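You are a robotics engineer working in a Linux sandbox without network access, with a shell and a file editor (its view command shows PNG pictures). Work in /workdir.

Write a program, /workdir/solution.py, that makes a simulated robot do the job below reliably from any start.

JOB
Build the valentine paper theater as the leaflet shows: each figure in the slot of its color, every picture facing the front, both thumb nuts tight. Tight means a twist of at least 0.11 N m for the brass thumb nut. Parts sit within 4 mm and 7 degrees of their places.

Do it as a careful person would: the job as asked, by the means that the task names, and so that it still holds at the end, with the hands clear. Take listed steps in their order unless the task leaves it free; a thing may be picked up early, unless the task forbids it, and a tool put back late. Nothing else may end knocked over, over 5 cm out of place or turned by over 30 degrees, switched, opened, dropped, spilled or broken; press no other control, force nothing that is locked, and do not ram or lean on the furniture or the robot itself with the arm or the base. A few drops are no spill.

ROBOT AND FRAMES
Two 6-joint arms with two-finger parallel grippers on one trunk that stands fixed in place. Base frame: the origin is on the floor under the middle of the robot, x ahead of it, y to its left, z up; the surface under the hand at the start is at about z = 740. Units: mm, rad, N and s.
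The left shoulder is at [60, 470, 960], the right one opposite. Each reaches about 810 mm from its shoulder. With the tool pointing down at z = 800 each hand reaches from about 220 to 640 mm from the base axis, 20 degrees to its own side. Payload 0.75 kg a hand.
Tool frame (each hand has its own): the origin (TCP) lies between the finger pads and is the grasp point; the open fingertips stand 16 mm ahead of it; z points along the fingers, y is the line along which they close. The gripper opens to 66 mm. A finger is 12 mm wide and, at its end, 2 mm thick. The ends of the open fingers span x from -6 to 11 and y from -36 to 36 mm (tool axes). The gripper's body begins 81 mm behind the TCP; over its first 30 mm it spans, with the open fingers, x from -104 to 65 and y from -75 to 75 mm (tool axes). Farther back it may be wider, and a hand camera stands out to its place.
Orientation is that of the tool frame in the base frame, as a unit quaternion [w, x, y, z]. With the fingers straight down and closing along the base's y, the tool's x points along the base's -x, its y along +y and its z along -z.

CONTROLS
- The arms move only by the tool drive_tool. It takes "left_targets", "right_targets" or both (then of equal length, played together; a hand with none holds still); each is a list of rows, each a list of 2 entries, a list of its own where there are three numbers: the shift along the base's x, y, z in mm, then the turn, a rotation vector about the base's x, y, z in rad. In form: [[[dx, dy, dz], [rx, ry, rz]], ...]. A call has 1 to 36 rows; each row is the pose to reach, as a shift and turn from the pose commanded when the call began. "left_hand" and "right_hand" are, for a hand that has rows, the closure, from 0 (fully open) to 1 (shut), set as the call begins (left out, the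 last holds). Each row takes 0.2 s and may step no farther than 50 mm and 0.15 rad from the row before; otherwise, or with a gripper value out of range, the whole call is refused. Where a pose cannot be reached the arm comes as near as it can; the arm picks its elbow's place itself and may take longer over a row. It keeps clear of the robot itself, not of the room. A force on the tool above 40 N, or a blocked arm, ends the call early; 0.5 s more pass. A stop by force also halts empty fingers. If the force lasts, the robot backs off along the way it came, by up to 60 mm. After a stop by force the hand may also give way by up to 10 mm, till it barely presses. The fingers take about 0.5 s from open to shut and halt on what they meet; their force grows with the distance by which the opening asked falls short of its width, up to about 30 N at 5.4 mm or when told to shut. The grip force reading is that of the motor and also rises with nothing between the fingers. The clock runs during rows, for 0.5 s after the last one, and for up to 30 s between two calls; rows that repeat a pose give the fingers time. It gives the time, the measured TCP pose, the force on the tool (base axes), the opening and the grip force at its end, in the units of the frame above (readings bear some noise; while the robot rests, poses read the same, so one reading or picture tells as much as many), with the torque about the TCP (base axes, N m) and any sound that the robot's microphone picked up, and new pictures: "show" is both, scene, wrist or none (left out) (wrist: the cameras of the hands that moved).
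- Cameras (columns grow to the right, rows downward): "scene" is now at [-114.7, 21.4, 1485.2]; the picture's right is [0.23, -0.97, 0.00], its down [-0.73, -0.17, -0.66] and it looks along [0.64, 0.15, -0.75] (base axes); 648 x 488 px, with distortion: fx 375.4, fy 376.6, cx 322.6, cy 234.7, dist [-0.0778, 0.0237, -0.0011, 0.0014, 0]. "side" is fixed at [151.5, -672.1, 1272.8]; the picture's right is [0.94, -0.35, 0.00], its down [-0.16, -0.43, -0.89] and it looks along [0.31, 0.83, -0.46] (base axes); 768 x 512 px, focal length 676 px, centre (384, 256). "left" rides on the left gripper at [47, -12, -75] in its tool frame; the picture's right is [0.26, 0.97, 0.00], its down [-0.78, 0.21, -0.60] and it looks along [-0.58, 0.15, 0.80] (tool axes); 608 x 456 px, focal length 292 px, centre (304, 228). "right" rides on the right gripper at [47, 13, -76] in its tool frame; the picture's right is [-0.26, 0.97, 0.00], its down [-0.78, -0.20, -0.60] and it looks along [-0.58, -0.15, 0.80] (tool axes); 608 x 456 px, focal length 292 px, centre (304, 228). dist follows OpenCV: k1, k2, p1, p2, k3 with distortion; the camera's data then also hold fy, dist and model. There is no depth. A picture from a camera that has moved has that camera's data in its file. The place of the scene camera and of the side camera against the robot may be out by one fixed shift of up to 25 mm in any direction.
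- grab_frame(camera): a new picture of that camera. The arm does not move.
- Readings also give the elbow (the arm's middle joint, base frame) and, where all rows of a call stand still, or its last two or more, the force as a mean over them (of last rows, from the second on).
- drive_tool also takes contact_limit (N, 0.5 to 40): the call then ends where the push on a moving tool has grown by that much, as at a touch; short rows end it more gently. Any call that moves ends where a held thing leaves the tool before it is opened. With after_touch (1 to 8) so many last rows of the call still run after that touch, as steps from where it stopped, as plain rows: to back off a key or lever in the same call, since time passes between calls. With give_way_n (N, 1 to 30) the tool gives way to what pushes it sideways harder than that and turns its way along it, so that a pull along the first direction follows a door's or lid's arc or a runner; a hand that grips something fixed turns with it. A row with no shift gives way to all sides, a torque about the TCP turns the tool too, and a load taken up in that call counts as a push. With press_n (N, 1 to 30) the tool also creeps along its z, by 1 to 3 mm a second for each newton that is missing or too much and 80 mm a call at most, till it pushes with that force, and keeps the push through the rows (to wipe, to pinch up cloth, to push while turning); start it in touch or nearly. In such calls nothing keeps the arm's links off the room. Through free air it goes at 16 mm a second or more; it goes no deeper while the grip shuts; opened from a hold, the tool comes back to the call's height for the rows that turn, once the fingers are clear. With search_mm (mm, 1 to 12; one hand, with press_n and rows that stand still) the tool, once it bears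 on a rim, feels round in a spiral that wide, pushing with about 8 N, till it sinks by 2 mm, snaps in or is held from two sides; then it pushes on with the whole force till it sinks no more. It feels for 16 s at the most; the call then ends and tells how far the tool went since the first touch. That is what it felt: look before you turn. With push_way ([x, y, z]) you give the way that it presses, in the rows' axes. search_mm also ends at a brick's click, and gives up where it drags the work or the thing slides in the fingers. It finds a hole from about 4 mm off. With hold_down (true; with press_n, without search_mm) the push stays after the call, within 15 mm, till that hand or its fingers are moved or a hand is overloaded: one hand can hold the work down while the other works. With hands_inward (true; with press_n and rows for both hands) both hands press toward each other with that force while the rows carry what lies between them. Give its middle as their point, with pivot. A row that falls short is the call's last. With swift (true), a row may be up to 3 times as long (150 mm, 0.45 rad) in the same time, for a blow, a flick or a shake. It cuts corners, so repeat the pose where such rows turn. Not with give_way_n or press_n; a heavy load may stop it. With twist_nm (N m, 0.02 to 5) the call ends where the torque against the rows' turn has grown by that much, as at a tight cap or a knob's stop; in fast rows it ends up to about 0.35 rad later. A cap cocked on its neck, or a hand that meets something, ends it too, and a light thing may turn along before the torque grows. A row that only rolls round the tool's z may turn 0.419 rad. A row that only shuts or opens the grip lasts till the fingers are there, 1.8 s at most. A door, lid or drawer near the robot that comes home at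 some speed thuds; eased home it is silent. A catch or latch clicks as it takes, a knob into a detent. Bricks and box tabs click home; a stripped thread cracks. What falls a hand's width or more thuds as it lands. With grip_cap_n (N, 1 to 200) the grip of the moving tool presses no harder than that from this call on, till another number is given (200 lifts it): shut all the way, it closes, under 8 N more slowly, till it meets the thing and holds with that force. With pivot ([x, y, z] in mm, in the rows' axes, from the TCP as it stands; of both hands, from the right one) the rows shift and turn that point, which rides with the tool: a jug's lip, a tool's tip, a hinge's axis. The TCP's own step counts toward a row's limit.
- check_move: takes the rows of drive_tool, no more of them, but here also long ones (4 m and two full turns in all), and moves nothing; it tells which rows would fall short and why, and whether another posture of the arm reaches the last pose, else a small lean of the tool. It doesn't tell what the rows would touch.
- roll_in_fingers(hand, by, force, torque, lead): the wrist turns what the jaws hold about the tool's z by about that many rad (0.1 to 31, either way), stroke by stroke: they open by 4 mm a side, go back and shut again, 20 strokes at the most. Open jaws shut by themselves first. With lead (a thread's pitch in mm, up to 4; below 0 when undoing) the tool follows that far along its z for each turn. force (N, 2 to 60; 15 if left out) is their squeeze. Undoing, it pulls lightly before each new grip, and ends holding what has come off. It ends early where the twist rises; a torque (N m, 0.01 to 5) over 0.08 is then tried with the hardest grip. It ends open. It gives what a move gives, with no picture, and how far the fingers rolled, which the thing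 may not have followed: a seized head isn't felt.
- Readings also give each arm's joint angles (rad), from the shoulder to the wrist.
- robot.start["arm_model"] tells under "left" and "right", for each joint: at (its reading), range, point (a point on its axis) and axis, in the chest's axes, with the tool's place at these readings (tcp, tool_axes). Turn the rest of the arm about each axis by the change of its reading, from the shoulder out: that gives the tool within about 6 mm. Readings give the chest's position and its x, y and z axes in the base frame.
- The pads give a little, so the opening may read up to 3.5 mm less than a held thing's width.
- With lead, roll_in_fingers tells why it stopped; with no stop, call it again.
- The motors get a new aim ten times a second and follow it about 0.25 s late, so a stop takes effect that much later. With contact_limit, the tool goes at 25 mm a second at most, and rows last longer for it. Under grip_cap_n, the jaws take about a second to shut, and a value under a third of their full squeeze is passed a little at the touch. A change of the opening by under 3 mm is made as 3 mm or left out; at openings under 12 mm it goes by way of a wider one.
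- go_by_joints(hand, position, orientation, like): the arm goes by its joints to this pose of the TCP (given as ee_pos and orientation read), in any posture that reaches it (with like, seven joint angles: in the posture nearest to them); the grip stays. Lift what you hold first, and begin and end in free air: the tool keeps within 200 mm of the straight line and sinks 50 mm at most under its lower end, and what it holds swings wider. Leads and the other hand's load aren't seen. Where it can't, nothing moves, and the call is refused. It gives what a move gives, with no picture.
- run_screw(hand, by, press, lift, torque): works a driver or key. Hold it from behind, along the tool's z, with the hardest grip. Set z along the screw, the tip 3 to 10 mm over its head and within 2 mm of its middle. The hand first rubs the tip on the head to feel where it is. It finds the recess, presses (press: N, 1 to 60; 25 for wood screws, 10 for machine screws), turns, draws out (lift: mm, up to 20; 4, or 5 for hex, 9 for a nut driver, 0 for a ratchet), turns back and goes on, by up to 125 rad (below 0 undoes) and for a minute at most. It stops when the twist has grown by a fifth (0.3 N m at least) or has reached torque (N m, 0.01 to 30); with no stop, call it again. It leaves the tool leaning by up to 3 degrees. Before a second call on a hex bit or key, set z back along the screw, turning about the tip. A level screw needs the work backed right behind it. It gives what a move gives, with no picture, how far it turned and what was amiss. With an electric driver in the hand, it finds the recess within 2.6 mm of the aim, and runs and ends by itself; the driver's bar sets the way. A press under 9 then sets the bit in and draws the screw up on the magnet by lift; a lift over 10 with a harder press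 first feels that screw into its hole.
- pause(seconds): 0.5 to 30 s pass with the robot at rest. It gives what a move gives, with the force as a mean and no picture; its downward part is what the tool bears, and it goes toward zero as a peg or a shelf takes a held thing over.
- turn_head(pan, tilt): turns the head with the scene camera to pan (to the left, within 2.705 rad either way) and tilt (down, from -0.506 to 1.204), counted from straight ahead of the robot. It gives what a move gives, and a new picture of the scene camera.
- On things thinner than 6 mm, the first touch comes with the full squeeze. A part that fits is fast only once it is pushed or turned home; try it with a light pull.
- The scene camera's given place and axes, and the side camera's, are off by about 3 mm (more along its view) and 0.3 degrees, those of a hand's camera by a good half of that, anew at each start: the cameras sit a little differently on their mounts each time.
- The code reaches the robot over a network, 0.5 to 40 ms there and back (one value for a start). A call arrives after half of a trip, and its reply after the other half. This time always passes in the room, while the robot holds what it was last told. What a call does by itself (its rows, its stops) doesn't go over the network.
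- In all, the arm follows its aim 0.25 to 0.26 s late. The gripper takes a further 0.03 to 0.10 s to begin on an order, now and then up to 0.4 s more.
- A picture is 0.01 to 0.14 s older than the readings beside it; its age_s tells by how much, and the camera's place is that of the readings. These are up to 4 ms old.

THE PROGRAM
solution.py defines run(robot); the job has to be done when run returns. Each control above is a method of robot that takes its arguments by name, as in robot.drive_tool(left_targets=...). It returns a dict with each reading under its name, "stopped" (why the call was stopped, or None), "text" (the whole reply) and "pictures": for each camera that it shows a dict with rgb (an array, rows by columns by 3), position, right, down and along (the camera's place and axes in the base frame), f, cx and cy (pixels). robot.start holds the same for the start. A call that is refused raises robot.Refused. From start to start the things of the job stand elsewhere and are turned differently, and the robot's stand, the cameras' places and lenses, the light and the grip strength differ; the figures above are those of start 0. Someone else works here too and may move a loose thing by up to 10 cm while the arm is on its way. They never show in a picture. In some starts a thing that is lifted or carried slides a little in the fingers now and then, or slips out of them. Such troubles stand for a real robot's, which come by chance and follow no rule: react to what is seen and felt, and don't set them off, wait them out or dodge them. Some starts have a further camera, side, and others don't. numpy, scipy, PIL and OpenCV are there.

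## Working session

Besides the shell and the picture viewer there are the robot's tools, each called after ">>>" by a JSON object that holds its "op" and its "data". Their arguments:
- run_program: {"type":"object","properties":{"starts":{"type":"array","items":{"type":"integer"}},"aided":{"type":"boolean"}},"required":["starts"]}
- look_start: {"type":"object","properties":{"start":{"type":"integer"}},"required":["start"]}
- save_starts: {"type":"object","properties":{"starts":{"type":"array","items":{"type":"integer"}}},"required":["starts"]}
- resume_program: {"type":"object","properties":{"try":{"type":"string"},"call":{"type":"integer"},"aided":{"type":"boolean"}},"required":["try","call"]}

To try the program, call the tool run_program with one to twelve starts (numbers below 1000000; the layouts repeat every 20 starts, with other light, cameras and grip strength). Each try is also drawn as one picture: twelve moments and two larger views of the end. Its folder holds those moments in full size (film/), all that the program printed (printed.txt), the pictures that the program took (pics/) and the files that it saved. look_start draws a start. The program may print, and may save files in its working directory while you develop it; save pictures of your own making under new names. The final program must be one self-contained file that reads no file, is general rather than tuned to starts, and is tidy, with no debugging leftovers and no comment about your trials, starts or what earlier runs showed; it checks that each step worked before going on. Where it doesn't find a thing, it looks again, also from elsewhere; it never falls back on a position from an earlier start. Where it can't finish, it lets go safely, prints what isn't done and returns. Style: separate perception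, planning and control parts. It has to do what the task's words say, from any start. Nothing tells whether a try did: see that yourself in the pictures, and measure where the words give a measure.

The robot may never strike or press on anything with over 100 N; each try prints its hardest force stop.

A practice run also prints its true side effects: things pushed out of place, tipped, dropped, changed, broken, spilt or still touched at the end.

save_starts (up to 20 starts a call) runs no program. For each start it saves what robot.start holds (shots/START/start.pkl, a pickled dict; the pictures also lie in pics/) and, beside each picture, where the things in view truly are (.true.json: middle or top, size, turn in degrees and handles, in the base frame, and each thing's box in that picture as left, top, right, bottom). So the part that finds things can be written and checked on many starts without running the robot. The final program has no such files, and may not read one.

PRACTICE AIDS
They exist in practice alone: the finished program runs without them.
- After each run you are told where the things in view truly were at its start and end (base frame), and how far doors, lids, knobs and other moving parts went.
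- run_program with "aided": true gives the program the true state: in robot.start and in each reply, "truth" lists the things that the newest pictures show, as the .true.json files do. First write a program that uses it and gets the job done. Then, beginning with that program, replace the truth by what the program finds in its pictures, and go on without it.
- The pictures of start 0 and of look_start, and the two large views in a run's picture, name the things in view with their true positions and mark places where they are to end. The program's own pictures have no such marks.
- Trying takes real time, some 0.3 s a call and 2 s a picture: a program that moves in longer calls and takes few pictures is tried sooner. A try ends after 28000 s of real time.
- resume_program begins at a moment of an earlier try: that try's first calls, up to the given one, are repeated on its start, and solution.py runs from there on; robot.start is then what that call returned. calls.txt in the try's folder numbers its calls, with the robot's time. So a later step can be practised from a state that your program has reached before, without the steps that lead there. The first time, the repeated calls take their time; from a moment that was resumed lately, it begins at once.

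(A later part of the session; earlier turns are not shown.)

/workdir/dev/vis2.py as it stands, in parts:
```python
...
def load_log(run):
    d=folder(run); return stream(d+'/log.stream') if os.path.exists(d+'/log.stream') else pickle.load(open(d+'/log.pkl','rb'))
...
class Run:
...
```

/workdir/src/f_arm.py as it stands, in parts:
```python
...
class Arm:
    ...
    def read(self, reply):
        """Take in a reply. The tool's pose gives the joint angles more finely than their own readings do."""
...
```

>>> {"op": "run_program", "data": {"starts": [101,102,104,105,106,107,109,110,111,115,117,118], "aided": true}}

```text
start 101: the program ran to its end; ended at 252 s after 170 calls; force stops 0; side effects: none; picture: runs/023_start101/film.png
truly, at the start (base frame, mm): grooved side wall middle [535.0, 171.0, 826.0], turned -90.0 degrees; grooved side wall middle [535.0, -125.0, 826.0], turned 90.0 degrees; blue sky flat middle [590.0, -249.0, 810.0], turned -90.0 degrees; green garden flat middle [492.0, 295.0, 810.0], turned -90.0 degrees; pink hearts flat middle [490.0, -249.0, 810.0], turned -90.0 degrees; red curtain flat middle [590.0, 295.0, 810.0], turned -90.0 degrees; bear figure middle [390.0, -287.0, 790.0], turned -90.0 degrees; puppy figure middle [390.0, 332.0, 792.0], turned -90.0 degrees; lamb figure middle [355.0, 258.0, 786.0], turned -90.0 degrees; mail box figure middle [355.0, -212.0, 781.0], turned -90.0 degrees; yellow flower bush middle [390.0, -132.0, 768.0], turned -90.0 degrees; theater roof middle [331.0, 32.0, 764.0], turned 130.0 degrees; heart crest middle [390.0, 178.0, 783.0], turned -90.0 degrees; brass thumb nut middle [320.0, 198.0, 754.0], turned 146.0 degrees; brass thumb nut middle [330.0, -112.0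, 754.0], turned -90.0 degrees; theater stage middle [501.0, 23.0, 756.0], turned -90.0 degrees
truly, at the end (base frame, mm): grooved side wall middle [535.0, 171.0, 826.0], turned -90.0 degrees; grooved side wall middle [535.0, -125.0, 826.0], turned 90.0 degrees; blue sky flat middle [590.0, -249.0, 810.0], turned -90.0 degrees; green garden flat middle [492.0, 295.0, 810.0], turned -90.0 degrees; pink hearts flat middle [490.0, -249.0, 810.0], turned -90.0 degrees; red curtain flat middle [590.0, 295.0, 810.0], turned -90.0 degrees; bear figure middle [390.0, -287.0, 790.0], turned -90.0 degrees; puppy figure middle [390.0, 332.0, 792.0], turned -90.0 degrees; lamb figure middle [355.0, 258.0, 786.0], turned -90.0 degrees; mail box figure middle [474.0, 64.0, 783.0], turned -90.0 degrees; yellow flower bush middle [391.0, -133.0, 768.0], turned -90.0 degrees; theater roof middle [355.0, 24.0, 766.0], turned 90.0 degrees; heart crest middle [390.0, 178.0, 783.0], turned -90.0 degrees; brass thumb nut middle [320.0, 198.0, 754.0], turned 146.0 degrees; brass thumb nut middle [330.0, -112.0, 754.0], turned -90.0 degrees

start 102: the program ran to its end; ended at 259 s after 163 calls; force stops 0; side effects: none; picture: runs/023_start102/film.png
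truly, at the start (base frame, mm): grooved side wall middle [485.0, 171.0, 826.0], turned -90.0 degrees; grooved side wall middle [485.0, -125.0, 826.0], turned 90.0 degrees; blue sky flat middle [540.0, -249.0, 810.0], turned -90.0 degrees; green garden flat middle [442.0, 295.0, 810.0], turned -90.0 degrees; pink hearts flat middle [440.0, -249.0, 810.0], turned -90.0 degrees; red curtain flat middle [540.0, 295.0, 810.0], turned -90.0 degrees; bear figure middle [340.0, -287.0, 790.0], turned -90.0 degrees; puppy figure middle [340.0, 332.0, 792.0], turned -90.0 degrees; lamb figure middle [305.0, 258.0, 786.0], turned -90.0 degrees; mail box figure middle [305.0, -212.0, 781.0], turned -90.0 degrees; yellow flower bush middle [340.0, -132.0, 768.0], turned -90.0 degrees; theater roof middle [310.0, 23.0, 766.0], turned -90.0 degrees; heart crest middle [340.0, 178.0, 783.0], turned -90.0 degrees; brass thumb nut middle [270.0, 228.0, 754.0], turned -153.0 degrees; brass thumb nut middle [260.0, -111.0, 754.0], turned 157.0 degrees; theater stage middle [451.0, 23.0, 756.0], turned -90.0 degrees
truly, at the end (base frame, mm): grooved side wall middle [485.0, 171.0, 826.0], turned -90.0 degrees; grooved side wall middle [485.0, -125.0, 826.0], turned 90.0 degrees; blue sky flat middle [540.0, -249.0, 810.0], turned -90.0 degrees; green garden flat middle [442.0, 295.0, 810.0], turned -90.0 degrees; pink hearts flat middle [440.0, -249.0, 810.0], turned -90.0 degrees; red curtain flat middle [540.0, 295.0, 810.0], turned -90.0 degrees; bear figure middle [340.0, -287.0, 790.0], turned -90.0 degrees; puppy figure middle [340.0, 332.0, 792.0], turned -90.0 degrees; lamb figure middle [305.0, 258.0, 786.0], turned -90.0 degrees; mail box figure middle [381.0, 64.0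, 761.0], turned -90.0 degrees; yellow flower bush middle [340.0, -131.0, 768.0], turned -91.0 degrees; theater roof middle [302.0, 24.0, 766.0], turned -90.0 degrees; heart crest middle [340.0, 178.0, 783.0], turned -90.0 degrees; brass thumb nut middle [270.0, 228.0, 754.0], turned -153.0 degrees; brass thumb nut middle [260.0, -111.0, 754.0], turned 157.0 degrees
Trouble: the left arm stopped: out of reach
Trouble: the left arm stopped: out of reach

start 104: the program ran to its end; ended at 197 s after 107 calls; force stops 0; side effects: none; picture: runs/023_start104/film.png
truly, at the start (base frame, mm): grooved side wall middle [535.0, 171.0, 826.0], turned -90.0 degrees; grooved side wall middle [535.0, -125.0, 826.0], turned 90.0 degrees; blue sky flat middle [590.0, -249.0, 810.0], turned -90.0 degrees; green garden flat middle [492.0, 295.0, 810.0], turned -90.0 degrees; pink hearts flat middle [490.0, -249.0, 810.0], turned -90.0 degrees; red curtain flat middle [590.0, 295.0, 810.0], turned -90.0 degrees; bear figure middle [390.0, -287.0, 790.0], turned -90.0 degrees; puppy figure middle [390.0, 332.0, 792.0], turned -90.0 degrees; lamb figure middle [355.0, 258.0, 786.0], turned -90.0 degrees; mail box figure middle [355.0, -212.0, 781.0], turned -90.0 degrees; yellow flower bush middle [390.0, -132.0, 768.0], turned -90.0 degrees; theater roof middle [289.0, 35.0, 756.0], turned 82.0 degrees; heart crest middle [390.0, 178.0, 783.0], turned -90.0 degrees; brass thumb nut middle [351.0, 184.0, 754.0], turned -56.0 degrees; brass thumb nut middle [334.0, -129.0, 754.0], turned -134.0 degrees; blue project board middle [460.0, 23.0, 752.0], turned -90.0 degrees
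truly, at the end (base frame, mm): grooved side wall middle [535.0, 171.0, 826.0], turned -90.0 degrees; grooved side wall middle [535.0, -125.0, 826.0], turned 90.0 degrees; blue sky flat middle [590.0, -249.0, 810.0], turned -90.0 degrees; green garden flat middle [492.0, 295.0, 810.0], turned -90.0 degrees; pink hearts flat middle [490.0, -249.0, 810.0], turned -90.0 degrees; red curtain flat middle [590.0, 295.0, 810.0], turned -90.0 degrees; bear figure middle [390.0, -287.0, 790.0], turned -90.0 degrees; puppy figure middle [390.0, 332.0, 792.0], turned -90.0 degrees; lamb figure middle [355.0, 258.0, 786.0], turned -90.0 degrees; mail box figure middle [425.0, 50.0, 783.0], turned -91.0 degrees; yellow flower bush middle [390.0, -131.0, 768.0], turned -90.0 degrees; theater roof middle [353.0, 23.0, 766.0], turned 90.0 degrees; heart crest middle [390.0, 178.0, 783.0], turned -90.0 degrees; brass thumb nut middle [351.0, 184.0, 754.0], turned -56.0 degrees; brass thumb nut middle [334.0, -129.0, 754.0], turned -134.0 degrees

start 105: the program ran to its end; ended at 228 s after 133 calls; force stops 0; side effects: none; picture: runs/023_start105/film.png
truly, at the start (base frame, mm): grooved side wall middle [585.0, 171.0, 826.0], turned -90.0 degrees; grooved side wall middle [585.0, -125.0, 826.0], turned 90.0 degrees; blue sky flat middle [640.0, -249.0, 810.0], turned -90.0 degrees; green garden flat middle [542.0, 295.0, 810.0], turned -90.0 degrees; pink hearts flat middle [540.0, -249.0, 810.0], turned -90.0 degrees; red curtain flat middle [640.0, 295.0, 810.0], turned -90.0 degrees; bear figure middle [440.0, -287.0, 790.0], turned -90.0 degrees; puppy figure middle [440.0, 332.0, 792.0], turned -90.0 degrees; lamb figure middle [405.0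, 258.0, 786.0], turned -90.0 degrees; mail box figure middle [405.0, -212.0, 781.0], turned -90.0 degrees; yellow flower bush middle [440.0, -132.0, 768.0], turned -90.0 degrees; theater roof middle [390.0, 56.0, 765.0], turned 13.0 degrees; heart crest middle [440.0, 178.0, 783.0], turned -90.0 degrees; brass thumb nut middle [370.0, 223.0, 754.0], turned 120.0 degrees; brass thumb nut middle [380.0, -112.0, 754.0], turned -90.0 degrees; blue project board middle [510.0, 23.0, 752.0], turned -90.0 degrees
truly, at the end (base frame, mm): grooved side wall middle [585.0, 171.0, 826.0], turned -90.0 degrees; grooved side wall middle [585.0, -125.0, 826.0], turned 90.0 degrees; blue sky flat middle [640.0, -249.0, 810.0], turned -90.0 degrees; green garden flat middle [542.0, 295.0, 810.0], turned -90.0 degrees; pink hearts flat middle [540.0, -249.0, 810.0], turned -90.0 degrees; red curtain flat middle [640.0, 295.0, 810.0], turned -90.0 degrees; bear figure middle [440.0, -287.0, 790.0], turned -90.0 degrees; puppy figure middle [440.0, 332.0, 792.0], turned -90.0 degrees; lamb figure middle [405.0, 258.0, 786.0], turned -90.0 degrees; mail box figure middle [475.0, 67.0, 783.0], turned -90.0 degrees; yellow flower bush middle [447.0, -7.0, 770.0], turned -90.0 degrees; theater roof middle [403.0, 23.0, 766.0], turned 90.0 degrees; heart crest middle [440.0, 178.0, 783.0], turned -90.0 degrees; brass thumb nut middle [370.0, 223.0, 754.0], turned 120.0 degrees; brass thumb nut middle [380.0, -112.0, 754.0], turned -90.0 degrees

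start 106: the program ran to its end; ended at 322 s after 212 calls; force stops 0; side effects: none; picture: runs/023_start106/film.png
truly, at the start (base frame, mm): grooved side wall middle [635.0, 121.0, 826.0], turned -90.0 degrees; grooved side wall middle [635.0, -175.0, 826.0], turned 90.0 degrees; blue sky flat middle [690.0, -299.0, 810.0], turned -90.0 degrees; green garden flat middle [592.0, 245.0, 810.0], turned -90.0 degrees; pink hearts flat middle [590.0, -299.0, 810.0], turned -90.0 degrees; red curtain flat middle [690.0, 245.0, 810.0], turned -90.0 degrees; bear figure middle [490.0, -337.0, 790.0], turned -90.0 degrees; puppy figure middle [490.0, 282.0, 792.0], turned -90.0 degrees; lamb figure middle [455.0, 208.0, 786.0], turned -90.0 degrees; mail box figure middle [455.0, -262.0, 781.0], turned -90.0 degrees; yellow flower bush middle [490.0, -182.0, 768.0], turned -90.0 degrees; theater roof middle [469.0, -28.0, 766.0], turned -105.0 degrees; heart crest middle [490.0, 128.0, 783.0], turned -90.0 degrees; brass thumb nut middle [430.0, 108.0, 754.0], turned -90.0 degrees; brass thumb nut middle [415.0, -206.0, 754.0], turned -153.0 degrees; blue project board middle [560.0, -27.0, 752.0], turned -90.0 degrees
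truly, at the end (base frame, mm): grooved side wall middle [635.0, 121.0, 826.0], turned -90.0 degrees; grooved side wall middle [635.0, -175.0, 826.0], turned 90.0 degrees; blue sky flat middle [690.0, -299.0, 810.0], turned -90.0 degrees; green garden flat middle [592.0, 245.0, 810.0], turned -90.0 degrees; pink hearts flat middle [590.0, -299.0, 810.0], turned -90.0 degrees; red curtain flat middle [690.0, 245.0, 810.0], turned -90.0 degrees; bear figure middle [490.0, -337.0, 790.0], turned -90.0 degrees; puppy figure middle [490.0, 282.0, 792.0], turned -90.0 degrees; lamb figure middle [455.0, 208.0, 786.0], turned -90.0 degrees; mail box figure middle [538.0, -19.0, 783.0], turned -106.0 degrees; yellow flower bush middle [490.0, -182.0, 768.0], turned -91.0 degrees; theater roof middle [450.0, -25.0, 766.0], turned -93.0 degrees; heart crest middle [490.0, 128.0, 783.0], turned -90.0 degrees; brass thumb nut middle [430.0, 108.0, 754.0], turned -90.0 degrees; brass thumb nut middle [415.0, -206.0, 754.0], turned -153.0 degrees
Trouble: the right arm stopped: stopped in row 6 (right hand): the held thing left the tool; the commanded pose is now the measured one

start 107: the program ran to its end; ended at 226 s after 151 calls; force stops 0; side effects: none; picture: runs/023_start107/film.png
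truly, at the start (base frame, mm): grooved side wall middle [535.0, 121.0, 826.0], turned -90.0 degrees; grooved side wall middle [535.0, -175.0, 826.0], turned 90.0 degrees; blue sky flat middle [590.0, -299.0, 810.0], turned -90.0 degrees; green garden flat middle [492.0, 245.0, 810.0], turned -90.0 degrees; pink hearts flat middle [490.0, -299.0, 810.0], turned -90.0 degrees; red curtain flat middle [590.0, 245.0, 810.0], turned -90.0 degrees; bear figure middle [390.0, -337.0, 790.0], turned -90.0 degrees; puppy figure middle [390.0, 282.0, 792.0], turned -90.0 degrees; lamb figure middle [355.0, 208.0, 786.0], turned -90.0 degrees; mail box figure middle [355.0, -262.0, 781.0], turned -90.0 degrees; yellow flower bush middle [390.0, -182.0, 768.0], turned -90.0 degrees; theater roof middle [351.0, -31.0, 766.0], turned -112.0 degrees; heart crest middle [390.0, 128.0, 783.0], turned -90.0 degrees; brass thumb nut middle [330.0, 108.0, 754.0], turned -90.0 degrees; brass thumb nut middle [314.0, -192.0, 754.0], turned 36.0 degrees; blue project board middle [460.0, -27.0, 752.0], turned -90.0 degrees
truly, at the end (base frame, mm): grooved side wall middle [535.0, 121.0, 826.0], turned -90.0 degrees; grooved side wall middle [535.0, -175.0, 826.0], turned 90.0 degrees; blue sky flat middle [590.0, -299.0, 810.0], turned -90.0 degrees; green garden flat middle [492.0, 245.0, 810.0], turned -90.0 degrees; pink hearts flat middle [490.0, -299.0, 810.0], turned -90.0 degrees; red curtain flat middle [590.0, 245.0, 810.0], turned -90.0 degrees; bear figure middle [390.0, -337.0, 790.0], turned -90.0 degrees; puppy figure middle [390.0, 282.0, 792.0], turned -90.0 degrees; lamb figure middle [355.0, 208.0, 786.0], turned -90.0 degrees; mail box figure middle [469.0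, 6.0, 783.0], turned -89.0 degrees; yellow flower bush middle [390.0, -181.0, 768.0], turned -90.0 degrees; theater roof middle [352.0, -28.0, 766.0], turned -90.0 degrees; heart crest middle [390.0, 128.0, 783.0], turned -90.0 degrees; brass thumb nut middle [330.0, 108.0, 754.0], turned -90.0 degrees; brass thumb nut middle [314.0, -192.0, 754.0], turned 36.0 degrees

start 109: the program ran to its end; ended at 166 s after 92 calls; force stops 0; side effects: none; picture: runs/023_start109/film.png
truly, at the start (base frame, mm): grooved side wall middle [535.0, 221.0, 826.0], turned -90.0 degrees; grooved side wall middle [535.0, -75.0, 826.0], turned 90.0 degrees; blue sky flat middle [590.0, -199.0, 810.0], turned -90.0 degrees; green garden flat middle [492.0, 345.0, 810.0], turned -90.0 degrees; pink hearts flat middle [490.0, -199.0, 810.0], turned -90.0 degrees; red curtain flat middle [590.0, 345.0, 810.0], turned -90.0 degrees; bear figure middle [390.0, -237.0, 790.0], turned -90.0 degrees; puppy figure middle [390.0, 382.0, 792.0], turned -90.0 degrees; lamb figure middle [355.0, 308.0, 786.0], turned -90.0 degrees; mail box figure middle [355.0, -162.0, 781.0], turned -90.0 degrees; yellow flower bush middle [390.0, -82.0, 768.0], turned -90.0 degrees; theater roof middle [315.0, 69.0, 761.0], turned -94.0 degrees; heart crest middle [390.0, 228.0, 783.0], turned -90.0 degrees; brass thumb nut middle [330.0, 208.0, 754.0], turned -90.0 degrees; brass thumb nut middle [330.0, -62.0, 754.0], turned -90.0 degrees; blue project board middle [460.0, 73.0, 752.0], turned -90.0 degrees
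truly, at the end (base frame, mm): grooved side wall middle [535.0, 221.0, 826.0], turned -90.0 degrees; grooved side wall middle [535.0, -75.0, 826.0], turned 90.0 degrees; blue sky flat middle [590.0, -199.0, 810.0], turned -90.0 degrees; green garden flat middle [492.0, 345.0, 810.0], turned -90.0 degrees; pink hearts flat middle [490.0, -199.0, 810.0], turned -90.0 degrees; red curtain flat middle [590.0, 345.0, 810.0], turned -90.0 degrees; bear figure middle [390.0, -237.0, 790.0], turned -90.0 degrees; puppy figure middle [390.0, 382.0, 792.0], turned -90.0 degrees; lamb figure middle [355.0, 308.0, 786.0], turned -90.0 degrees; mail box figure middle [425.0, 84.0, 783.0], turned -90.0 degrees; yellow flower bush middle [390.0, -82.0, 768.0], turned -90.0 degrees; theater roof middle [354.0, 72.0, 766.0], turned 90.0 degrees; heart crest middle [390.0, 228.0, 783.0], turned -90.0 degrees; brass thumb nut middle [330.0, 208.0, 754.0], turned -90.0 degrees; brass thumb nut middle [330.0, -62.0, 754.0], turned -90.0 degrees

start 110: the program ran to its end; ended at 286 s after 179 calls; force stops 0; side effects: none; picture: runs/023_start110/film.png
truly, at the start (base frame, mm): grooved side wall middle [585.0, 171.0, 826.0], turned -90.0 degrees; grooved side wall middle [585.0, -125.0, 826.0], turned 90.0 degrees; blue sky flat middle [640.0, -249.0, 810.0], turned -90.0 degrees; green garden flat middle [542.0, 295.0, 810.0], turned -90.0 degrees; pink hearts flat middle [540.0, -249.0, 810.0], turned -90.0 degrees; red curtain flat middle [640.0, 295.0, 810.0], turned -90.0 degrees; bear figure middle [440.0, -287.0, 790.0], turned -90.0 degrees; puppy figure middle [440.0, 332.0, 792.0], turned -90.0 degrees; lamb figure middle [405.0, 258.0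, 786.0], turned -90.0 degrees; mail box figure middle [405.0, -212.0, 781.0], turned -90.0 degrees; yellow flower bush middle [440.0, -132.0, 768.0], turned -90.0 degrees; theater roof middle [410.0, 23.0, 766.0], turned -90.0 degrees; heart crest middle [440.0, 178.0, 783.0], turned -90.0 degrees; brass thumb nut middle [391.0, 146.0, 754.0], turned 144.0 degrees; brass thumb nut middle [377.0, -159.0, 754.0], turned 98.0 degrees; blue project board middle [510.0, 23.0, 752.0], turned -90.0 degrees
truly, at the end (base frame, mm): grooved side wall middle [585.0, 171.0, 826.0], turned -90.0 degrees; grooved side wall middle [585.0, -125.0, 826.0], turned 90.0 degrees; blue sky flat middle [640.0, -249.0, 810.0], turned -90.0 degrees; green garden flat middle [542.0, 295.0, 810.0], turned -90.0 degrees; pink hearts flat middle [540.0, -249.0, 810.0], turned -90.0 degrees; red curtain flat middle [640.0, 295.0, 810.0], turned -90.0 degrees; bear figure middle [440.0, -287.0, 790.0], turned -90.0 degrees; puppy figure middle [440.0, 332.0, 792.0], turned -90.0 degrees; lamb figure middle [405.0, 258.0, 786.0], turned -90.0 degrees; mail box figure middle [469.0, 58.0, 783.0], turned -89.0 degrees; yellow flower bush middle [440.0, -131.0, 768.0], turned -90.0 degrees; theater roof middle [403.0, 23.0, 766.0], turned -90.0 degrees; heart crest middle [440.0, 178.0, 783.0], turned -90.0 degrees; brass thumb nut middle [391.0, 146.0, 754.0], turned 144.0 degrees; brass thumb nut middle [377.0, -159.0, 754.0], turned 98.0 degrees

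start 111: the program ran to its end; ended at 302 s after 174 calls; force stops 0; side effects: none; picture: runs/023_start111/film.png
truly, at the start (base frame, mm): grooved side wall middle [535.0, 221.0, 826.0], turned -90.0 degrees; grooved side wall middle [535.0, -75.0, 826.0], turned 90.0 degrees; blue sky flat middle [590.0, -199.0, 810.0], turned -90.0 degrees; green garden flat middle [492.0, 345.0, 810.0], turned -90.0 degrees; pink hearts flat middle [490.0, -199.0, 810.0], turned -90.0 degrees; red curtain flat middle [590.0, 345.0, 810.0], turned -90.0 degrees; bear figure middle [390.0, -237.0, 790.0], turned -90.0 degrees; puppy figure middle [390.0, 382.0, 792.0], turned -90.0 degrees; lamb figure middle [355.0, 308.0, 786.0], turned -90.0 degrees; mail box figure middle [355.0, -162.0, 781.0], turned -90.0 degrees; yellow flower bush middle [390.0, -82.0, 768.0], turned -90.0 degrees; theater roof middle [295.0, 68.0, 757.0], turned -86.0 degrees; heart crest middle [390.0, 228.0, 783.0], turned -90.0 degrees; brass thumb nut middle [334.0, 262.0, 754.0], turned 146.0 degrees; brass thumb nut middle [330.0, -62.0, 754.0], turned -90.0 degrees; theater stage middle [501.0, 73.0, 756.0], turned -90.0 degrees
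truly, at the end (base frame, mm): grooved side wall middle [535.0, 221.0, 826.0], turned -90.0 degrees; grooved side wall middle [535.0, -75.0, 826.0], turned 90.0 degrees; blue sky flat middle [590.0, -199.0, 810.0], turned -90.0 degrees; green garden flat middle [492.0, 345.0, 810.0], turned -90.0 degrees; pink hearts flat middle [490.0, -199.0, 810.0], turned -90.0 degrees; red curtain flat middle [590.0, 345.0, 810.0], turned -90.0 degrees; bear figure middle [390.0, -237.0, 790.0], turned -90.0 degrees; puppy figure middle [390.0, 382.0, 792.0], turned -90.0 degrees; lamb figure middle [355.0, 308.0, 786.0], turned -90.0 degrees; mail box figure middle [440.0, 89.0, 793.0], turned -102.0 degrees; yellow flower bush middle [390.0, -81.0, 768.0], turned -90.0 degrees; theater roof middle [352.0, 72.0, 766.0], turned 89.0 degrees; heart crest middle [390.0, 228.0, 783.0], turned -90.0 degrees; brass thumb nut middle [334.0, 262.0, 754.0], turned 146.0 degrees; brass thumb nut middle [330.0, -62.0, 754.0], turned -90.0 degrees
Trouble: the left arm stopped: out of reach
Trouble: the left arm stopped: out of reach

start 115: the program ran to its end; ended at 280 s after 176 calls; force stops 0; side effects: none; picture: runs/023_start115/film.png
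truly, at the start (base frame, mm): grooved side wall middle [635.0, 121.0, 826.0], turned -90.0 degrees; grooved side wall middle [635.0, -175.0, 826.0], turned 90.0 degrees; blue sky flat middle [690.0, -299.0, 810.0], turned -90.0 degrees; green garden flat middle [592.0, 245.0, 810.0], turned -90.0 degrees; pink hearts flat middle [590.0, -299.0, 810.0], turned -90.0 degrees; red curtain flat middle [690.0, 245.0, 810.0], turned -90.0 degrees; bear figure middle [490.0, -337.0, 790.0], turned -90.0 degrees; puppy figure middle [490.0, 282.0, 792.0], turned -90.0 degrees; lamb figure middle [455.0, 208.0, 786.0], turned -90.0 degrees; mail box figure middle [455.0, -262.0, 781.0], turned -90.0 degrees; yellow flower bush middle [490.0, -182.0, 768.0], turned -90.0 degrees; theater roof middle [460.0, -27.0, 766.0], turned -90.0 degrees; heart crest middle [490.0, 128.0, 783.0], turned -90.0 degrees; brass thumb nut middle [425.0, 142.0, 754.0], turned -119.0 degrees; brass thumb nut middle [430.0, -162.0, 754.0], turned -90.0 degrees
truly, at the end (base frame, mm): grooved side wall middle [635.0, 121.0, 826.0], turned -90.0 degrees; grooved side wall middle [635.0, -175.0, 826.0], turned 90.0 degrees; blue sky flat middle [690.0, -299.0, 810.0], turned -90.0 degrees; green garden flat middle [592.0, 245.0, 810.0], turned -90.0 degrees; pink hearts flat middle [590.0, -299.0, 810.0], turned -90.0 degrees; red curtain flat middle [690.0, 245.0, 810.0], turned -90.0 degrees; bear figure middle [490.0, -337.0, 790.0], turned -90.0 degrees; puppy figure middle [490.0, 282.0, 792.0], turned -90.0 degrees; lamb figure middle [455.0, 208.0, 786.0], turned -90.0 degrees; mail box figure middle [539.0, -18.0, 783.0], turned -102.0 degrees; yellow flower bush middle [490.0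, -181.0, 768.0], turned -91.0 degrees; theater roof middle [452.0, -25.0, 766.0], turned -90.0 degrees; heart crest middle [490.0, 128.0, 783.0], turned -90.0 degrees; brass thumb nut middle [425.0, 142.0, 754.0], turned -119.0 degrees; brass thumb nut middle [430.0, -162.0, 754.0], turned -90.0 degrees

start 117: the program ran to its end; ended at 307 s after 199 calls; force stops 0; side effects: none; picture: runs/023_start117/film.png
truly, at the start (base frame, mm): grooved side wall middle [635.0, 171.0, 826.0], turned -90.0 degrees; grooved side wall middle [635.0, -125.0, 826.0], turned 90.0 degrees; blue sky flat middle [690.0, -249.0, 810.0], turned -90.0 degrees; green garden flat middle [592.0, 295.0, 810.0], turned -90.0 degrees; pink hearts flat middle [590.0, -249.0, 810.0], turned -90.0 degrees; red curtain flat middle [690.0, 295.0, 810.0], turned -90.0 degrees; bear figure middle [490.0, -287.0, 790.0], turned -90.0 degrees; puppy figure middle [490.0, 332.0, 792.0], turned -90.0 degrees; lamb figure middle [455.0, 258.0, 786.0], turned -90.0 degrees; mail box figure middle [455.0, -212.0, 781.0], turned -90.0 degrees; yellow flower bush middle [490.0, -132.0, 768.0], turned -90.0 degrees; theater roof middle [438.0, 22.0, 763.0], turned 45.0 degrees; heart crest middle [490.0, 178.0, 783.0], turned -90.0 degrees; brass thumb nut middle [410.0, 148.0, 754.0], turned 148.0 degrees; brass thumb nut middle [430.0, -112.0, 754.0], turned -90.0 degrees; blue project board middle [560.0, 23.0, 752.0], turned -90.0 degrees
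truly, at the end (base frame, mm): grooved side wall middle [635.0, 171.0, 826.0], turned -90.0 degrees; grooved side wall middle [635.0, -125.0, 826.0], turned 90.0 degrees; blue sky flat middle [690.0, -249.0, 810.0], turned -90.0 degrees; green garden flat middle [592.0, 295.0, 810.0], turned -90.0 degrees; pink hearts flat middle [590.0, -249.0, 810.0], turned -90.0 degrees; red curtain flat middle [690.0, 295.0, 810.0], turned -90.0 degrees; bear figure middle [490.0, -249.0, 767.0], turned 90.0 degrees; puppy figure middle [490.0, 333.0, 792.0], turned -90.0 degrees; lamb figure middle [455.0, 258.0, 786.0], turned -90.0 degrees; mail box figure middle [542.0, 36.0, 783.0], turned -103.0 degrees; yellow flower bush middle [490.0, -132.0, 768.0], turned -90.0 degrees; theater roof middle [454.0, 22.0, 766.0], turned 90.0 degrees; heart crest middle [490.0, 178.0, 783.0], turned -90.0 degrees; brass thumb nut middle [410.0, 148.0, 754.0], turned 148.0 degrees; brass thumb nut middle [430.0, -112.0, 754.0], turned -90.0 degrees

start 118: the program ran to its end; ended at 186 s after 97 calls; force stops 0; side effects: none; picture: runs/023_start118/film.png
truly, at the start (base frame, mm): grooved side wall middle [485.0, 121.0, 826.0], turned -90.0 degrees; grooved side wall middle [485.0, -175.0, 826.0], turned 90.0 degrees; blue sky flat middle [540.0, -299.0, 810.0], turned -90.0 degrees; green garden flat middle [442.0, 245.0, 810.0], turned -90.0 degrees; pink hearts flat middle [440.0, -299.0, 810.0], turned -90.0 degrees; red curtain flat middle [540.0, 245.0, 810.0], turned -90.0 degrees; bear figure middle [340.0, -337.0, 790.0], turned -90.0 degrees; puppy figure middle [340.0, 282.0, 792.0], turned -90.0 degrees; lamb figure middle [305.0,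 208.0, 786.0], turned -90.0 degrees; mail box figure middle [305.0, -262.0, 781.0], turned -90.0 degrees; yellow flower bush middle [340.0, -182.0, 768.0], turned -90.0 degrees; theater roof middle [310.0, -27.0, 766.0], turned -90.0 degrees; heart crest middle [340.0, 128.0, 783.0], turned -90.0 degrees; brass thumb nut middle [297.0, 117.0, 754.0], turned -108.0 degrees; brass thumb nut middle [277.0, -194.0, 754.0], turned 28.0 degrees; blue project board middle [410.0, -27.0, 752.0], turned -90.0 degrees
truly, at the end (base frame, mm): grooved side wall middle [485.0, 121.0, 826.0], turned -90.0 degrees; grooved side wall middle [485.0, -175.0, 826.0], turned 90.0 degrees; blue sky flat middle [540.0, -299.0, 810.0], turned -90.0 degrees; green garden flat middle [442.0, 245.0, 810.0], turned -90.0 degrees; pink hearts flat middle [440.0, -299.0, 810.0], turned -90.0 degrees; red curtain flat middle [540.0, 245.0, 810.0], turned -90.0 degrees; bear figure middle [340.0, -337.0, 790.0], turned -90.0 degrees; puppy figure middle [340.0, 282.0, 792.0], turned -90.0 degrees; lamb figure middle [305.0, 208.0, 786.0], turned -90.0 degrees; mail box figure middle [431.0, 16.0, 783.0], turned -90.0 degrees; yellow flower bush middle [340.0, -182.0, 768.0], turned -90.0 degrees; theater roof middle [304.0, -26.0, 766.0], turned -90.0 degrees; heart crest middle [340.0, 128.0, 783.0], turned -90.0 degrees; brass thumb nut middle [297.0, 117.0, 754.0], turned -108.0 degrees; brass thumb nut middle [277.0, -194.0, 754.0], turned 28.0 degrees
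Trouble: the left arm stopped: stopped in row 7 (left hand): the held thing left the tool; the commanded pose is now the measured one
Trouble: the left arm stopped: out of reach
Trouble: the left arm stopped: out of reach
```

```bash
cd /workdir; for s in 101 102 104 105 106 107 109 110 111 115 117 118; do echo "== $s"; grep -E "JOB|PULL|PARK|TROUBLE|GAVE|END|STOP|TEXT" runs/023_start$s/out.txt | cut -c1-200; done
```

```text
== 101
31 JOB mail box right 0.75 tilt 38.0 sweep 0.0 drop 0 skew 0
80 JOB bush 1.58
160 TROUBLE the bush does not go in
170 END cpu 24.41 sim 252.1 wall 1171.58
== 102
34 JOB mail box right 0.2 tilt 38.0 sweep 0.0 drop 0 skew 0
50 STOP left None time: 87.6
51 TROUBLE the left arm stopped: out of reach
60 STOP left None time: 112.5
61 TROUBLE the left arm stopped: out of reach
61 GAVE UP
61 JOB bush 1.58
152 TROUBLE the bush does not go in
163 END cpu 21.59 sim 258.7 wall 1115.33
== 104
33 PULL left [-21.1  80.1  12.8   0.  150.    0. ] [-15. -15. 764.   0.   0.   0.]
54 JOB mail box right 0.0 tilt 30.0 sweep 0.0 drop 0 skew 0
82 JOB bush 1.63
97 STOP left None time: 177.1
98 TROUBLE the left arm stopped: out of reach
107 END cpu 31.38 sim 196.6 wall 633.19
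== 105
33 PULL right [-21.1 -80.1  12.8   0.  150.    0. ] [-15.   0. 764.   0.   0.   0.]
55 JOB mail box right 0.72 tilt 38.0 sweep 0.0 drop 0 skew 0
99 JOB bush 1.58
133 END cpu 35.87 sim 228.1 wall 827.74
== 106
25 TEXT ['stopped in row 6 (right hand): the held thing left the tool; the commanded pose is now the measured one']
25 STOP right stopped in row 6 (right hand): the held thing left the tool; the commanded pose is now the measured one time: 45.4
26 TROUBLE the right arm stopped: stopped in row 6 (right hand): the held thing left the tool; the commanded pose is now the measured one
46 PULL left [-24.1  80.1  12.3   0.  140.    0. ] [ -3. -30. 764.   0.   0. -12.]
81 JOB mail box right 0.22 tilt 38.0 sweep 0.0 drop 0 skew 0
113 JOB bush 2.31
203 TROUBLE the bush does not go in
212 END cpu 43.17 sim 321.9 wall 1374.03
== 107
34 JOB mail box right 0.21 tilt 38.0 sweep 0.0 drop 0 skew 0
63 JOB bush 1.58
142 TROUBLE the bush does not go in
151 END cpu 20.99 sim 226.2 wall 1006.66
== 109
35 PULL left [-21.1  80.1  12.8   0.  150.    0. ] [-15. -30. 764.   0.   0.   0.]
56 JOB mail box right 0.21 tilt 38.0 sweep 0.0 drop 0 skew 0
90 JOB bush inf
92 END cpu 26.85 sim 166.0 wall 561.0
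== 110
33 PULL right [-21.1 -80.1  12.8   0.  150.    0. ] [-15.   0. 764.   0.   0.   0.]
54 JOB mail box right 0.63 tilt 38.0 sweep 0.0 drop 0 skew 0
88 JOB bush 1.58
170 TROUBLE the bush does not go in
179 END cpu 43.48 sim 286.1 wall 1215.45
== 111
35 PULL left [-21.1  80.1  12.8   0.  150.    0. ] [ -3. -30. 764.   0.   0. -12.]
56 JOB mail box right 0.24 tilt 38.0 sweep 0.0 drop 0 skew 0
69 STOP left None time: 133.7
70 TROUBLE the left arm stopped: out of reach
79 STOP left None time: 159.2
80 TROUBLE the left arm stopped: out of reach
80 GAVE UP
80 JOB bush 1.64
164 TROUBLE the bush does not go in
174 END cpu 36.68 sim 301.9 wall 1235.98
== 115
33 PULL left [-24.1  80.1  12.3   0.  140.    0. ] [ -3. -30. 764.   0.   0. -12.]
54 JOB mail box right 0.63 tilt 38.0 sweep 0.0 drop 0 skew 0
84 JOB bush 1.7
166 TROUBLE the bush does not go in
176 END cpu 38.46 sim 280.1 wall 1154.06
== 117
33 PULL left [-21.1  80.1  12.8   0.  150.    0. ] [ -3. -30. 764.   0.   0. -12.]
54 JOB mail box right 1.99 tilt 54.0 sweep 0.0 drop 0 skew 0
104 JOB bush 1.72
190 TROUBLE the bush does not go in
199 END cpu 40.92 sim 306.6 wall 1416.53
== 118
25 TEXT ['stopped in row 7 (left hand): the held thing left the tool; the commanded pose is now the measured one']
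25 STOP left stopped in row 7 (left hand): the held thing left the tool; the commanded pose is now the measured one time: 45.5
26 TROUBLE the left arm stopped: stopped in row 7 (left hand): the held thing left the tool; the commanded pose is now the measured one
48 JOB mail box right 0.0 tilt 30.0 sweep 0.0 drop 0 skew 0
60 STOP left None time: 107.1
61 TROUBLE the left arm stopped: out of reach
70 STOP left None time: 132.2
71 TROUBLE the left arm stopped: out of reach
71 GAVE UP
71 JOB bush 1.58
86 STOP left None time: 164.6
87 TROUBLE the left arm stopped: out of reach
97 END cpu 12.53 sim 186.2 wall 591.9
```

```bash
cd /workdir && cat dev/vis2.py | head -80; cat > tmp/t1.py <<'EOF'
exec(open('/workdir/dev/vis2.py').read())
for s,k in ((102,50),(104,97),(111,69),(118,60),(118,86)):
    R=Run(f'023_start{s}'); name,kw,r=R.log[k]
    print(s,k,[l for l in r['text'].split('\n') if 'reach' in l], r['left_joint angles'], len(kw.get('left_targets',[])), r['left_ee_pos'])
EOF
python tmp/t1.py
```

```text
import sys,pickle,os,glob,time,json
sys.path.insert(0,'/workdir/dev')
from vis import *
exec(load_src())
np.set_printoptions(precision=2,suppress=True,linewidth=200)
QUIET=True
def say(*a):
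    if not QUIET: print(*[round(float(x), 2) if isinstance(x, (float, np.floating)) else x for x in a])
def six(p):
    d = as_six(p); return np.r_[d[:3], d[3:] / DEG].round(1)
def keep(*a): pass
def folder(run): return run if run[0]=='/' else f'/workdir/runs/{run}' if os.path.isdir(f'/workdir/runs/{run}') else glob.glob(f'/workdir/runs/{run}*')[0]
def stream(path):
    out=[]; f=open(path,'rb')
    try:
        while 1: out.append(pickle.load(f))
    except (EOFError,pickle.UnpicklingError): return out
def load_log(run):
    d=folder(run); return stream(d+'/log.stream') if os.path.exists(d+'/log.stream') else pickle.load(open(d+'/log.pkl','rb'))
def pic(L,k):
    p=dict(list(L[k][2]['pictures'].values())[0]); p['rgb']=cv2.imdecode(p['rgb'],cv2.IMREAD_UNCHANGED); return p
class Cam:
    def __init__(s,p): s.pose=p
class Run:
    def __init__(s,run,views=None):
        s.L=load_log(run); d=folder(run); s.K=dict(stream(views or d+'/views.stream')) if os.path.exists(d+'/views.stream') else pickle.load(open(d+'/views.pkl','rb'))
        st=dict(s.L[0][2]); s.w=World(st); s.B={b.name:b for b in s.w.belief.members if isinstance(b,Body)}
    def view(s,k): return View(pic(s.L,k),Cam(s.K[k]['pose']))
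    def shown(s,k,scale=1,at=None,half=80,only=None,dots=True):
        """picture k with the believed outlines; at: body name or world point to crop round"""
        v=s.view(k); P=s.K[k]['bodies']; D=[]
        for n,p in P.items(): b=s.B[n]; b.parent=None; b.state=p; D.append(b)
        E=Edges(v,Drawing(v,D),[b for b in D[1:] if only is None or b.name in only]); E.search(3)
        ag=(E.strength*np.exp(-0.5*(E.offset/0.8)**2)).sum(1)*3
        if not dots: E.pixel=E.pixel[:0]
        crop=None
        if at is not None:
            c=v.project(P[at][:3,3] if isinstance(at,str) else np.array(at,float)); c=np.clip(c,half,np.array([v.width,v.height])-half).astype(int); crop=(c[0]-half,c[1]-half,c[0]+half,c[1]+half)
        return overlay(v,E,ag,scale,crop,flip='scene' not in s.L[k][2]['pictures'])Traceback (most recent call last):
  File "/workdir/tmp/t1.py", line 3, in <module>
    R=Run(f'023_start{s}'); name,kw,r=R.log[k]
                                      ^^^^^
AttributeError: 'Run' object has no attribute 'log'
```

```bash
cd /workdir && cat > tmp/t1.py <<'EOF'
exec(open('/workdir/dev/vis2.py').read())
for s,k in ((102,50),(104,97),(111,69),(118,60),(118,86)):
    L=load_log(f'023_start{s}'); name,kw,r=L[k]
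    print(s,k,[l for l in r['text'].split('\n') if 'reach' in l], r['left_joint angles'], len(kw.get('left_targets',[])), r['left_ee_pos'])
    print('   before',L[k-1][2].get('left_joint angles'), kw['left_targets'][-1])
print(L[k][2].keys()); print(L[k][2]['text'])
EOF
python tmp/t1.py; for s in 102 106 118; do echo == $s; awk '$1>=19 && $1<=52' runs/023_start$s/out.txt | cut -c1-180; done
```

```text
102 50 ["left hand out of reach, approached as far as the arm can: row 15 (row 15: the arm would meet the robot's body; short by 10.0 mm and 0.017 rad)"] [1.321, 0.459, 0.0, 2.039, -1.244, 0.689, 2.107] 16 [282.3, 86.7, 815.2]
   before [0.59, -0.428, 0.0, 2.03, -0.042, 1.569, 0.63] [[21.738240984091476, -274.3438913128882, -243.35284750251185], [-0.12533279317030863, -0.7198054343735243, -0.3125742525848889]]
104 97 ["left hand out of reach, approached as far as the arm can: row 19 (row 19: the arm would meet the robot's body; short by 44.0 mm and 0.14 rad)"] [1.307, 0.38, 0.0, 2.391, -2.15, 0.789, 2.665] 22 [278.2, 116.1, 833.5]
   before [0.604, -0.429, 0.0, 2.019, -0.016, 1.545, 0.576] [[-43.16607850882818, -239.42457618062525, -277.0605907247175], [-0.3440206008597954, -0.7976443457637209, -0.7578023228334985]]
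111 69 ["left hand out of reach, approached as far as the arm can: row 14 (row 14: the arm would meet the robot's body; short by 10.0 mm and 0.017 rad)"] [1.272, 0.405, 0.0, 2.135, -1.236, 0.593, 2.196] 15 [280.6, 112.6, 808.1]
   before [0.593, -0.443, 0.0, 2.04, 0.038, 1.501, 0.675] [[20.065855837624127, -227.87865630973286, -252.45292714002062], [-0.053826440844607075, -0.6311759675499621, -0.218726902035382]]
118 60 ["left hand out of reach, approached as far as the arm can: row 17 (row 17: the arm would meet the robot's body; short by 7.0 mm and 0.017 rad)"] [1.351, 0.527, 0.0, 1.869, -1.021, 0.716, 1.918] 17 [269.0, 47.6, 811.5]
   before [0.564, -0.44, 0.0, 2.04, 0.061, 1.543, 0.55] [[19.739538896491297, -301.4450659611367, -241.74411090331193], [-0.046734564078405025, -0.6929282309491792, -0.18718448038796603]]
118 86 ["left hand out of reach, approached as far as the arm can: row 16 (row 16: the arm would meet the robot's body; short by 4.0 mm and 0.017 rad)"] [1.309, 0.305, 0.0, 2.25, -1.63, 0.358, 2.101] 17 [236.3, 82.5, 824.8]
   before [0.564, -0.438, 0.0, 2.04, 0.058, 1.545, 0.552] [[-15.172956742746749, -258.638604406459, -232.24776369298218], [-0.2279223212361166, -0.6815097397734108, -0.6843580535297468]]
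dict_keys(['stopped', 'text', 'time', 'left_ee_pos', 'left_orientation', 'left_force', 'left_ft_torque', 'left_gripper_width', 'left_grip_force', 'left_joint angles', 'left_elbow', 'left hand out of reach, approached as far as the arm can', 'right_ee_pos', 'right_orientation', 'right_force', 'right_ft_torque', 'right_gripper_width', 'right_grip_force', 'right_joint angles', 'right_elbow', "left joints allow a turn about the tool's z of", 'chest position', 'chest axes', 'head pan, tilt', 'truth', 'pictures', 'wall'])
time: 164.6
left_ee_pos: [236.3, 82.5, 824.8]
left_orientation: [0.318, 0.334, 0.879, -0.122]
left_force: [0.6, -1.6, 2.8]
left_ft_torque: [0.01, -0.02, 0.0]
left_gripper_width: 64.0
left_grip_force: 0.0
left_joint angles: [1.309, 0.305, 0.0, 2.25, -1.63, 0.358, 2.101]
left_elbow: [98.1, 328.1, 1228.0]
left hand out of reach, approached as far as the arm can: row 16 (row 16: the arm would meet the robot's body; short by 4.0 mm and 0.017 rad)
right_ee_pos: [401.6, -78.8, 794.2]
right_orientation: [0.396, 0.028, 0.918, -0.019]
right_force: [-2.0, -4.3, 2.0]
right_ft_torque: [-0.07, 0.03, -0.07]
right_gripper_width: 56.6
right_grip_force: 21.6
right_joint angles: [1.115, 0.71, 0.0, 1.669, -1.178, 0.82, 2.054]
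right_elbow: [166.2, -254.0, 1148.0]
left joints allow a turn about the tool's z of: [0.0, -0.873]
chest position: [0.2, 0.0, 959.8]
chest axes: [[1.0, 0.0, 0.0], [0.0, 1.0, 0.0], [0.0, 0.0, 1.0]]
head pan, tilt: [-0.175, 0.911]
== 102
20   approach roof [517.     0.72] 0.8
22   approach roof [507.    0.7] 0.79
25   closed 42.9 [-0.5 -0.   0.5  0.  -0.  -0.2] [-3.  -5.6  2. ]
33   put down [-108.1    0.6  755.6   -0.     0.2   -0.4] (np.int64(512), np.float64(0.7193963347603096))
34 glance [130.     0.47] [84.    0.51] [19.    0.87] [20.    0.79]
34 JOB mail box right 0.2 tilt 38.0 sweep 0.0 drop 0 skew 0
38   approach mail box [99.   0.7] 0.6
40   approach mail box [99.    0.74] 0.59
45   closed 1.7 [ 0.3 -0.3  0.5  0.2  0.   0.1] [-0.1  0.7  3.4]
49   lookout [-250.7    26.5    63.61]
50 STOP left None time: 87.6
51 TROUBLE the left arm stopped: out of reach
== 106
20   approach roof [493.     0.77] 0.75
22   approach roof [455.     0.75] 0.78
24   closed 42.9 [-0.9  1.5  0.3 -0.3 -0.1 -0.2] [-2.6 -3.1  2.9]
25 TEXT ['stopped in row 6 (right hand): the held thing left the tool; the commanded pose is now the measured one']
25 STOP right stopped in row 6 (right hand): the held thing left the tool; the commanded pose is now the measured one time: 45.4
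26 TROUBLE the right arm stopped: stopped in row 6 (right hand): the held thing left the tool; the commanded pose is now the measured one
30    stage 0.82 [ 40.8  -0.1 764.   -0.    0.    0. ]
30    candidate roof 0.8 1.56 [-91.9  -1.4 755.1  -1.9   0.8 164.9]
30    candidate roof 0.59 1.07 [-86.   21.6 755.1  -1.4   1.7 164.4]
30    candidate roof 0.58 1.05 [-98.4 -26.8 755.   -2.1   2.2 164.3]
30    candidate left nut 0.92 1.4 [-129.7  135.3  748.     0.     0.     0. ]
30    candidate left nut 0.82 1.45 [-144.9 -179.5  748.     0.     0.     0. ]
30    candidate left nut 0.37 0.37 [ -70. -254.  748.    0.    0.    0.]
30    candidate right nut 0.92 1.4 [-129.7  135.3  748.     0.     0.     0. ]
30    candidate right nut 0.37 0.37 [ -70. -254.  748.    0.    0.    0.]
30    candidate right nut 0.37 0.37 [-62. 252. 748.   0.   0.   0.]
32   approach roof [489.     0.76] 0.75
34   approach roof [445.     0.77] 0.78
36   closed 42.9 [-0.3  1.4  0.5 -0.1 -0.1 -0.2] [-4.8 -7.7  1.2]
45   put down [-108.5    1.1  755.9    0.     0.1   -0.2] (np.int64(507), np.float64(0.7859173260649215))
46 glance [86.    0.62] [48.    0.44] [13.    0.64] [15.    0.83]
46 PULL left [-24.1  80.1  12.3   0.  140.    0. ] [ -3. -30. 764.   0.   0. -12.]
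== 118
20   approach roof [507.     0.72] 0.78
22   approach roof [496.    0.7] 0.78
24   closed 42.9 [-0.3 -0.3  0.   0.1 -0.3 -0.1] [-0.8  1.8  3.5]
25 TEXT ['stopped in row 7 (left hand): the held thing left the tool; the commanded pose is now the measured one']
25 STOP left stopped in row 7 (left hand): the held thing left the tool; the commanded pose is now the measured one time: 45.5
26 TROUBLE the left arm stopped: stopped in row 7 (left hand): the held thing left the tool; the commanded pose is now the measured one
30    stage 0.83 [ 41.   -0.1 764.    0.    0.   -0. ]
30    candidate roof 0.82 1.6 [-101.3    0.7  755.    -0.3   -1.3    0. ]
30    candidate roof 0.6 1.06 [-101.6   24.1  755.2   -0.    -1.1    0. ]
30    candidate roof 0.59 1.05 [-101.4  -24.2  755.3   -0.2   -1.2    0.3]
30    candidate left nut 0.96 1.6 [-133.  -167.2  748.     0.     0.     0. ]
30    candidate left nut 0.95 1.39 [-112.9  144.3  748.     0.     0.     0. ]
30    candidate left nut 0.39 0.39 [-216.  -92.  740.    0.    0.    0.]
30    candidate right nut 0.95 1.38 [-113.   144.2  748.     0.     0.     0. ]
30    candidate right nut 0.43 0.99 [-132.8 -167.2  748.     0.     0.     0. ]
30    candidate right nut 0.39 0.39 [-216.  -92.  740.    0.    0.    0.]
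32   approach roof [516.     0.72] 0.77
34   approach roof [501.    0.7] 0.77
38   closed 42.9 [-0.2  0.1 -0.  -0.1  0.1  0.1] [-1.6  4.   0.5]
47   put down [-106.     0.8  755.8    0.     0.1    0.3] (np.int64(518), np.float64(0.7064855478425436))
48 glance [106.     0.56] [58.    0.57] [16.    0.48] [16.    0.83]
48 JOB mail box right 0.0 tilt 30.0 sweep 0.0 drop 0 skew 0
51   approach mail box [85.    0.73] 0.68
```

```bash
cd /workdir && cat > dev/moves.py <<'EOF'
"""python dev/moves.py RUN: when things truly moved while not being held"""
exec(open('/workdir/dev/vis2.py').read())
def things(r):
    t=r.get('truth') or []
    return t['things'] if isinstance(t,dict) else t
if __name__=='__main__':
  for run in sys.argv[2:]:
    L=load_log(run); last={}
    for k,(name,kw,r) in enumerate(L):
        for t in things(r):
            if sys.argv[1] not in t['name']: continue
            key=t['name']+(str(t['centre'][1]>L[0][2]['left_ee_pos'][1]-200) if 'nut' in t['name'] or 'wall' in t['name'] else '')
            c=np.r_[t['centre'],t['yaw']]
            if key not in last or np.abs(c-last[key][1]).max()>2.5: print(run,k,name,key,c,t.get('size'),'prev seen',last.get(key,(None,))[0])
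            last[key]=(k,c)
EOF
python dev/moves.py bear 023_start117; python dev/moves.py roof 023_start106 023_start118; python - <<'EOF'
exec(open('/workdir/dev/vis2.py').read())
L=load_log('023_start118')
for k in range(22,28):
    n,kw,r=L[k]; print(k,n,{a:(b if 'targets' not in a else len(b)) for a,b in kw.items()},r.get('time'),r.get('left_ee_pos'),r.get('left_gripper_width'),r.get('left_grip_force'),r.get('left_force'), len(r.get('truth',[])))
print(L[22][2]['truth'][:2])
EOF
```

```text
023_start117 0 start bear figure [ 490. -287.  790.  -90.] [27.0, 3.0, 77.0] prev seen None
023_start117 59 drive_tool bear figure [ 493. -283.  791.  -90.] [27.0, 3.0, 77.0] prev seen 58
023_start117 61 drive_tool bear figure [ 491. -266.  791.  -91.] [27.0, 3.0, 77.0] prev seen 60
023_start117 62 drive_tool bear figure [ 492. -268.  791.  -88.] [27.0, 3.0, 77.0] prev seen 61
023_start117 63 drive_tool bear figure [ 490. -250.  767.   91.] [27.0, 3.0, 77.0] prev seen 62
023_start106 0 start theater roof [ 469.  -28.  766. -105.] [172.0, 52.0, 20.0] prev seen None
023_start106 37 drive_tool theater roof [ 471.  -25.  795. -105.] [172.0, 52.0, 20.0] prev seen 36
023_start106 38 drive_tool theater roof [454. -27. 785. -91.] [172.0, 52.0, 20.0] prev seen 37
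023_start106 39 drive_tool theater roof [454. -25. 789. -90.] [172.0, 52.0, 20.0] prev seen 38
023_start106 40 drive_tool theater roof [453. -27. 784. -91.] [172.0, 52.0, 20.0] prev seen 39
023_start106 42 drive_tool theater roof [452. -26. 766. -90.] [172.0, 52.0, 20.0] prev seen 41
023_start118 0 start theater roof [310. -27. 766. -90.] [172.0, 52.0, 20.0] prev seen None
023_start118 39 drive_tool theater roof [309. -27. 792. -89.] [172.0, 52.0, 20.0] prev seen 38
023_start118 40 drive_tool theater roof [302. -27. 788. -90.] [172.0, 52.0, 20.0] prev seen 39
023_start118 41 drive_tool theater roof [302. -26. 783. -90.] [172.0, 52.0, 20.0] prev seen 40
023_start118 42 drive_tool theater roof [301. -28. 786. -90.] [172.0, 52.0, 20.0] prev seen 41
023_start118 43 drive_tool theater roof [303. -28. 789. -90.] [172.0, 52.0, 20.0] prev seen 42
023_start118 44 drive_tool theater roof [304. -26. 766. -90.] [172.0, 52.0, 20.0] prev seen 43
22 grab_frame {'camera': 'left'} None None None None None 16
23 drive_tool {'left_targets': 5} 41.5 [309.3, -20.4, 783.0] 65.9 0.1 [-3.7, 9.0, 2.1] 16
24 drive_tool {'left_hand': 1.0, 'left_targets': 3} 42.9 [309.8, -21.1, 783.2] 42.9 22.5 [-0.8, 1.8, 3.5] 16
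25 drive_tool {'left_targets': 7} 45.5 [309.4, -21.2, 810.3] 0.0 17.1 [1.7, -4.1, 0.7] 16
26 go_by_joints {'hand': 'left', 'position': [311.849069815068, -27.158466358788786, 827.1636089995583], 'orientation': [np.float64(0.154440141833743), np.float64(-0.0035560097034601865), np.float64(0.9877883830329984), np.float64(-0.02024123836173729)], 'like': [1.1983752291961303, 0.7872257386288732, 0.0, 1.2251046904813099, -0.3173031760577153, 1.0348048980202422, 1.3525521049184879]} 46.2 [309.2, -20.7, 810.0] 0.0 17.2 [-1.2, 2.3, -1.3] 16
27 drive_tool {'left_hand': 0.8787878787878788, 'left_targets': 3} 47.5 [310.2, -21.3, 810.1] 8.0 0.1 [1.4, -3.6, -0.3] 16
[{'name': 'grooved side wall', 'centre': [485.0, 121.0, 826.0], 'size': [12.0, 96.0, 149.0], 'yaw': -90.0, 'tilt': 0, 'foot_top_z': [751.0, 900.0]}, {'name': 'grooved side wall', 'centre': [485.0, -175.0, 826.0], 'size': [12.0, 96.0, 149.0], 'yaw': 90.0, 'tilt': 0, 'foot_top_z': [751.0, 900.0]}]
```

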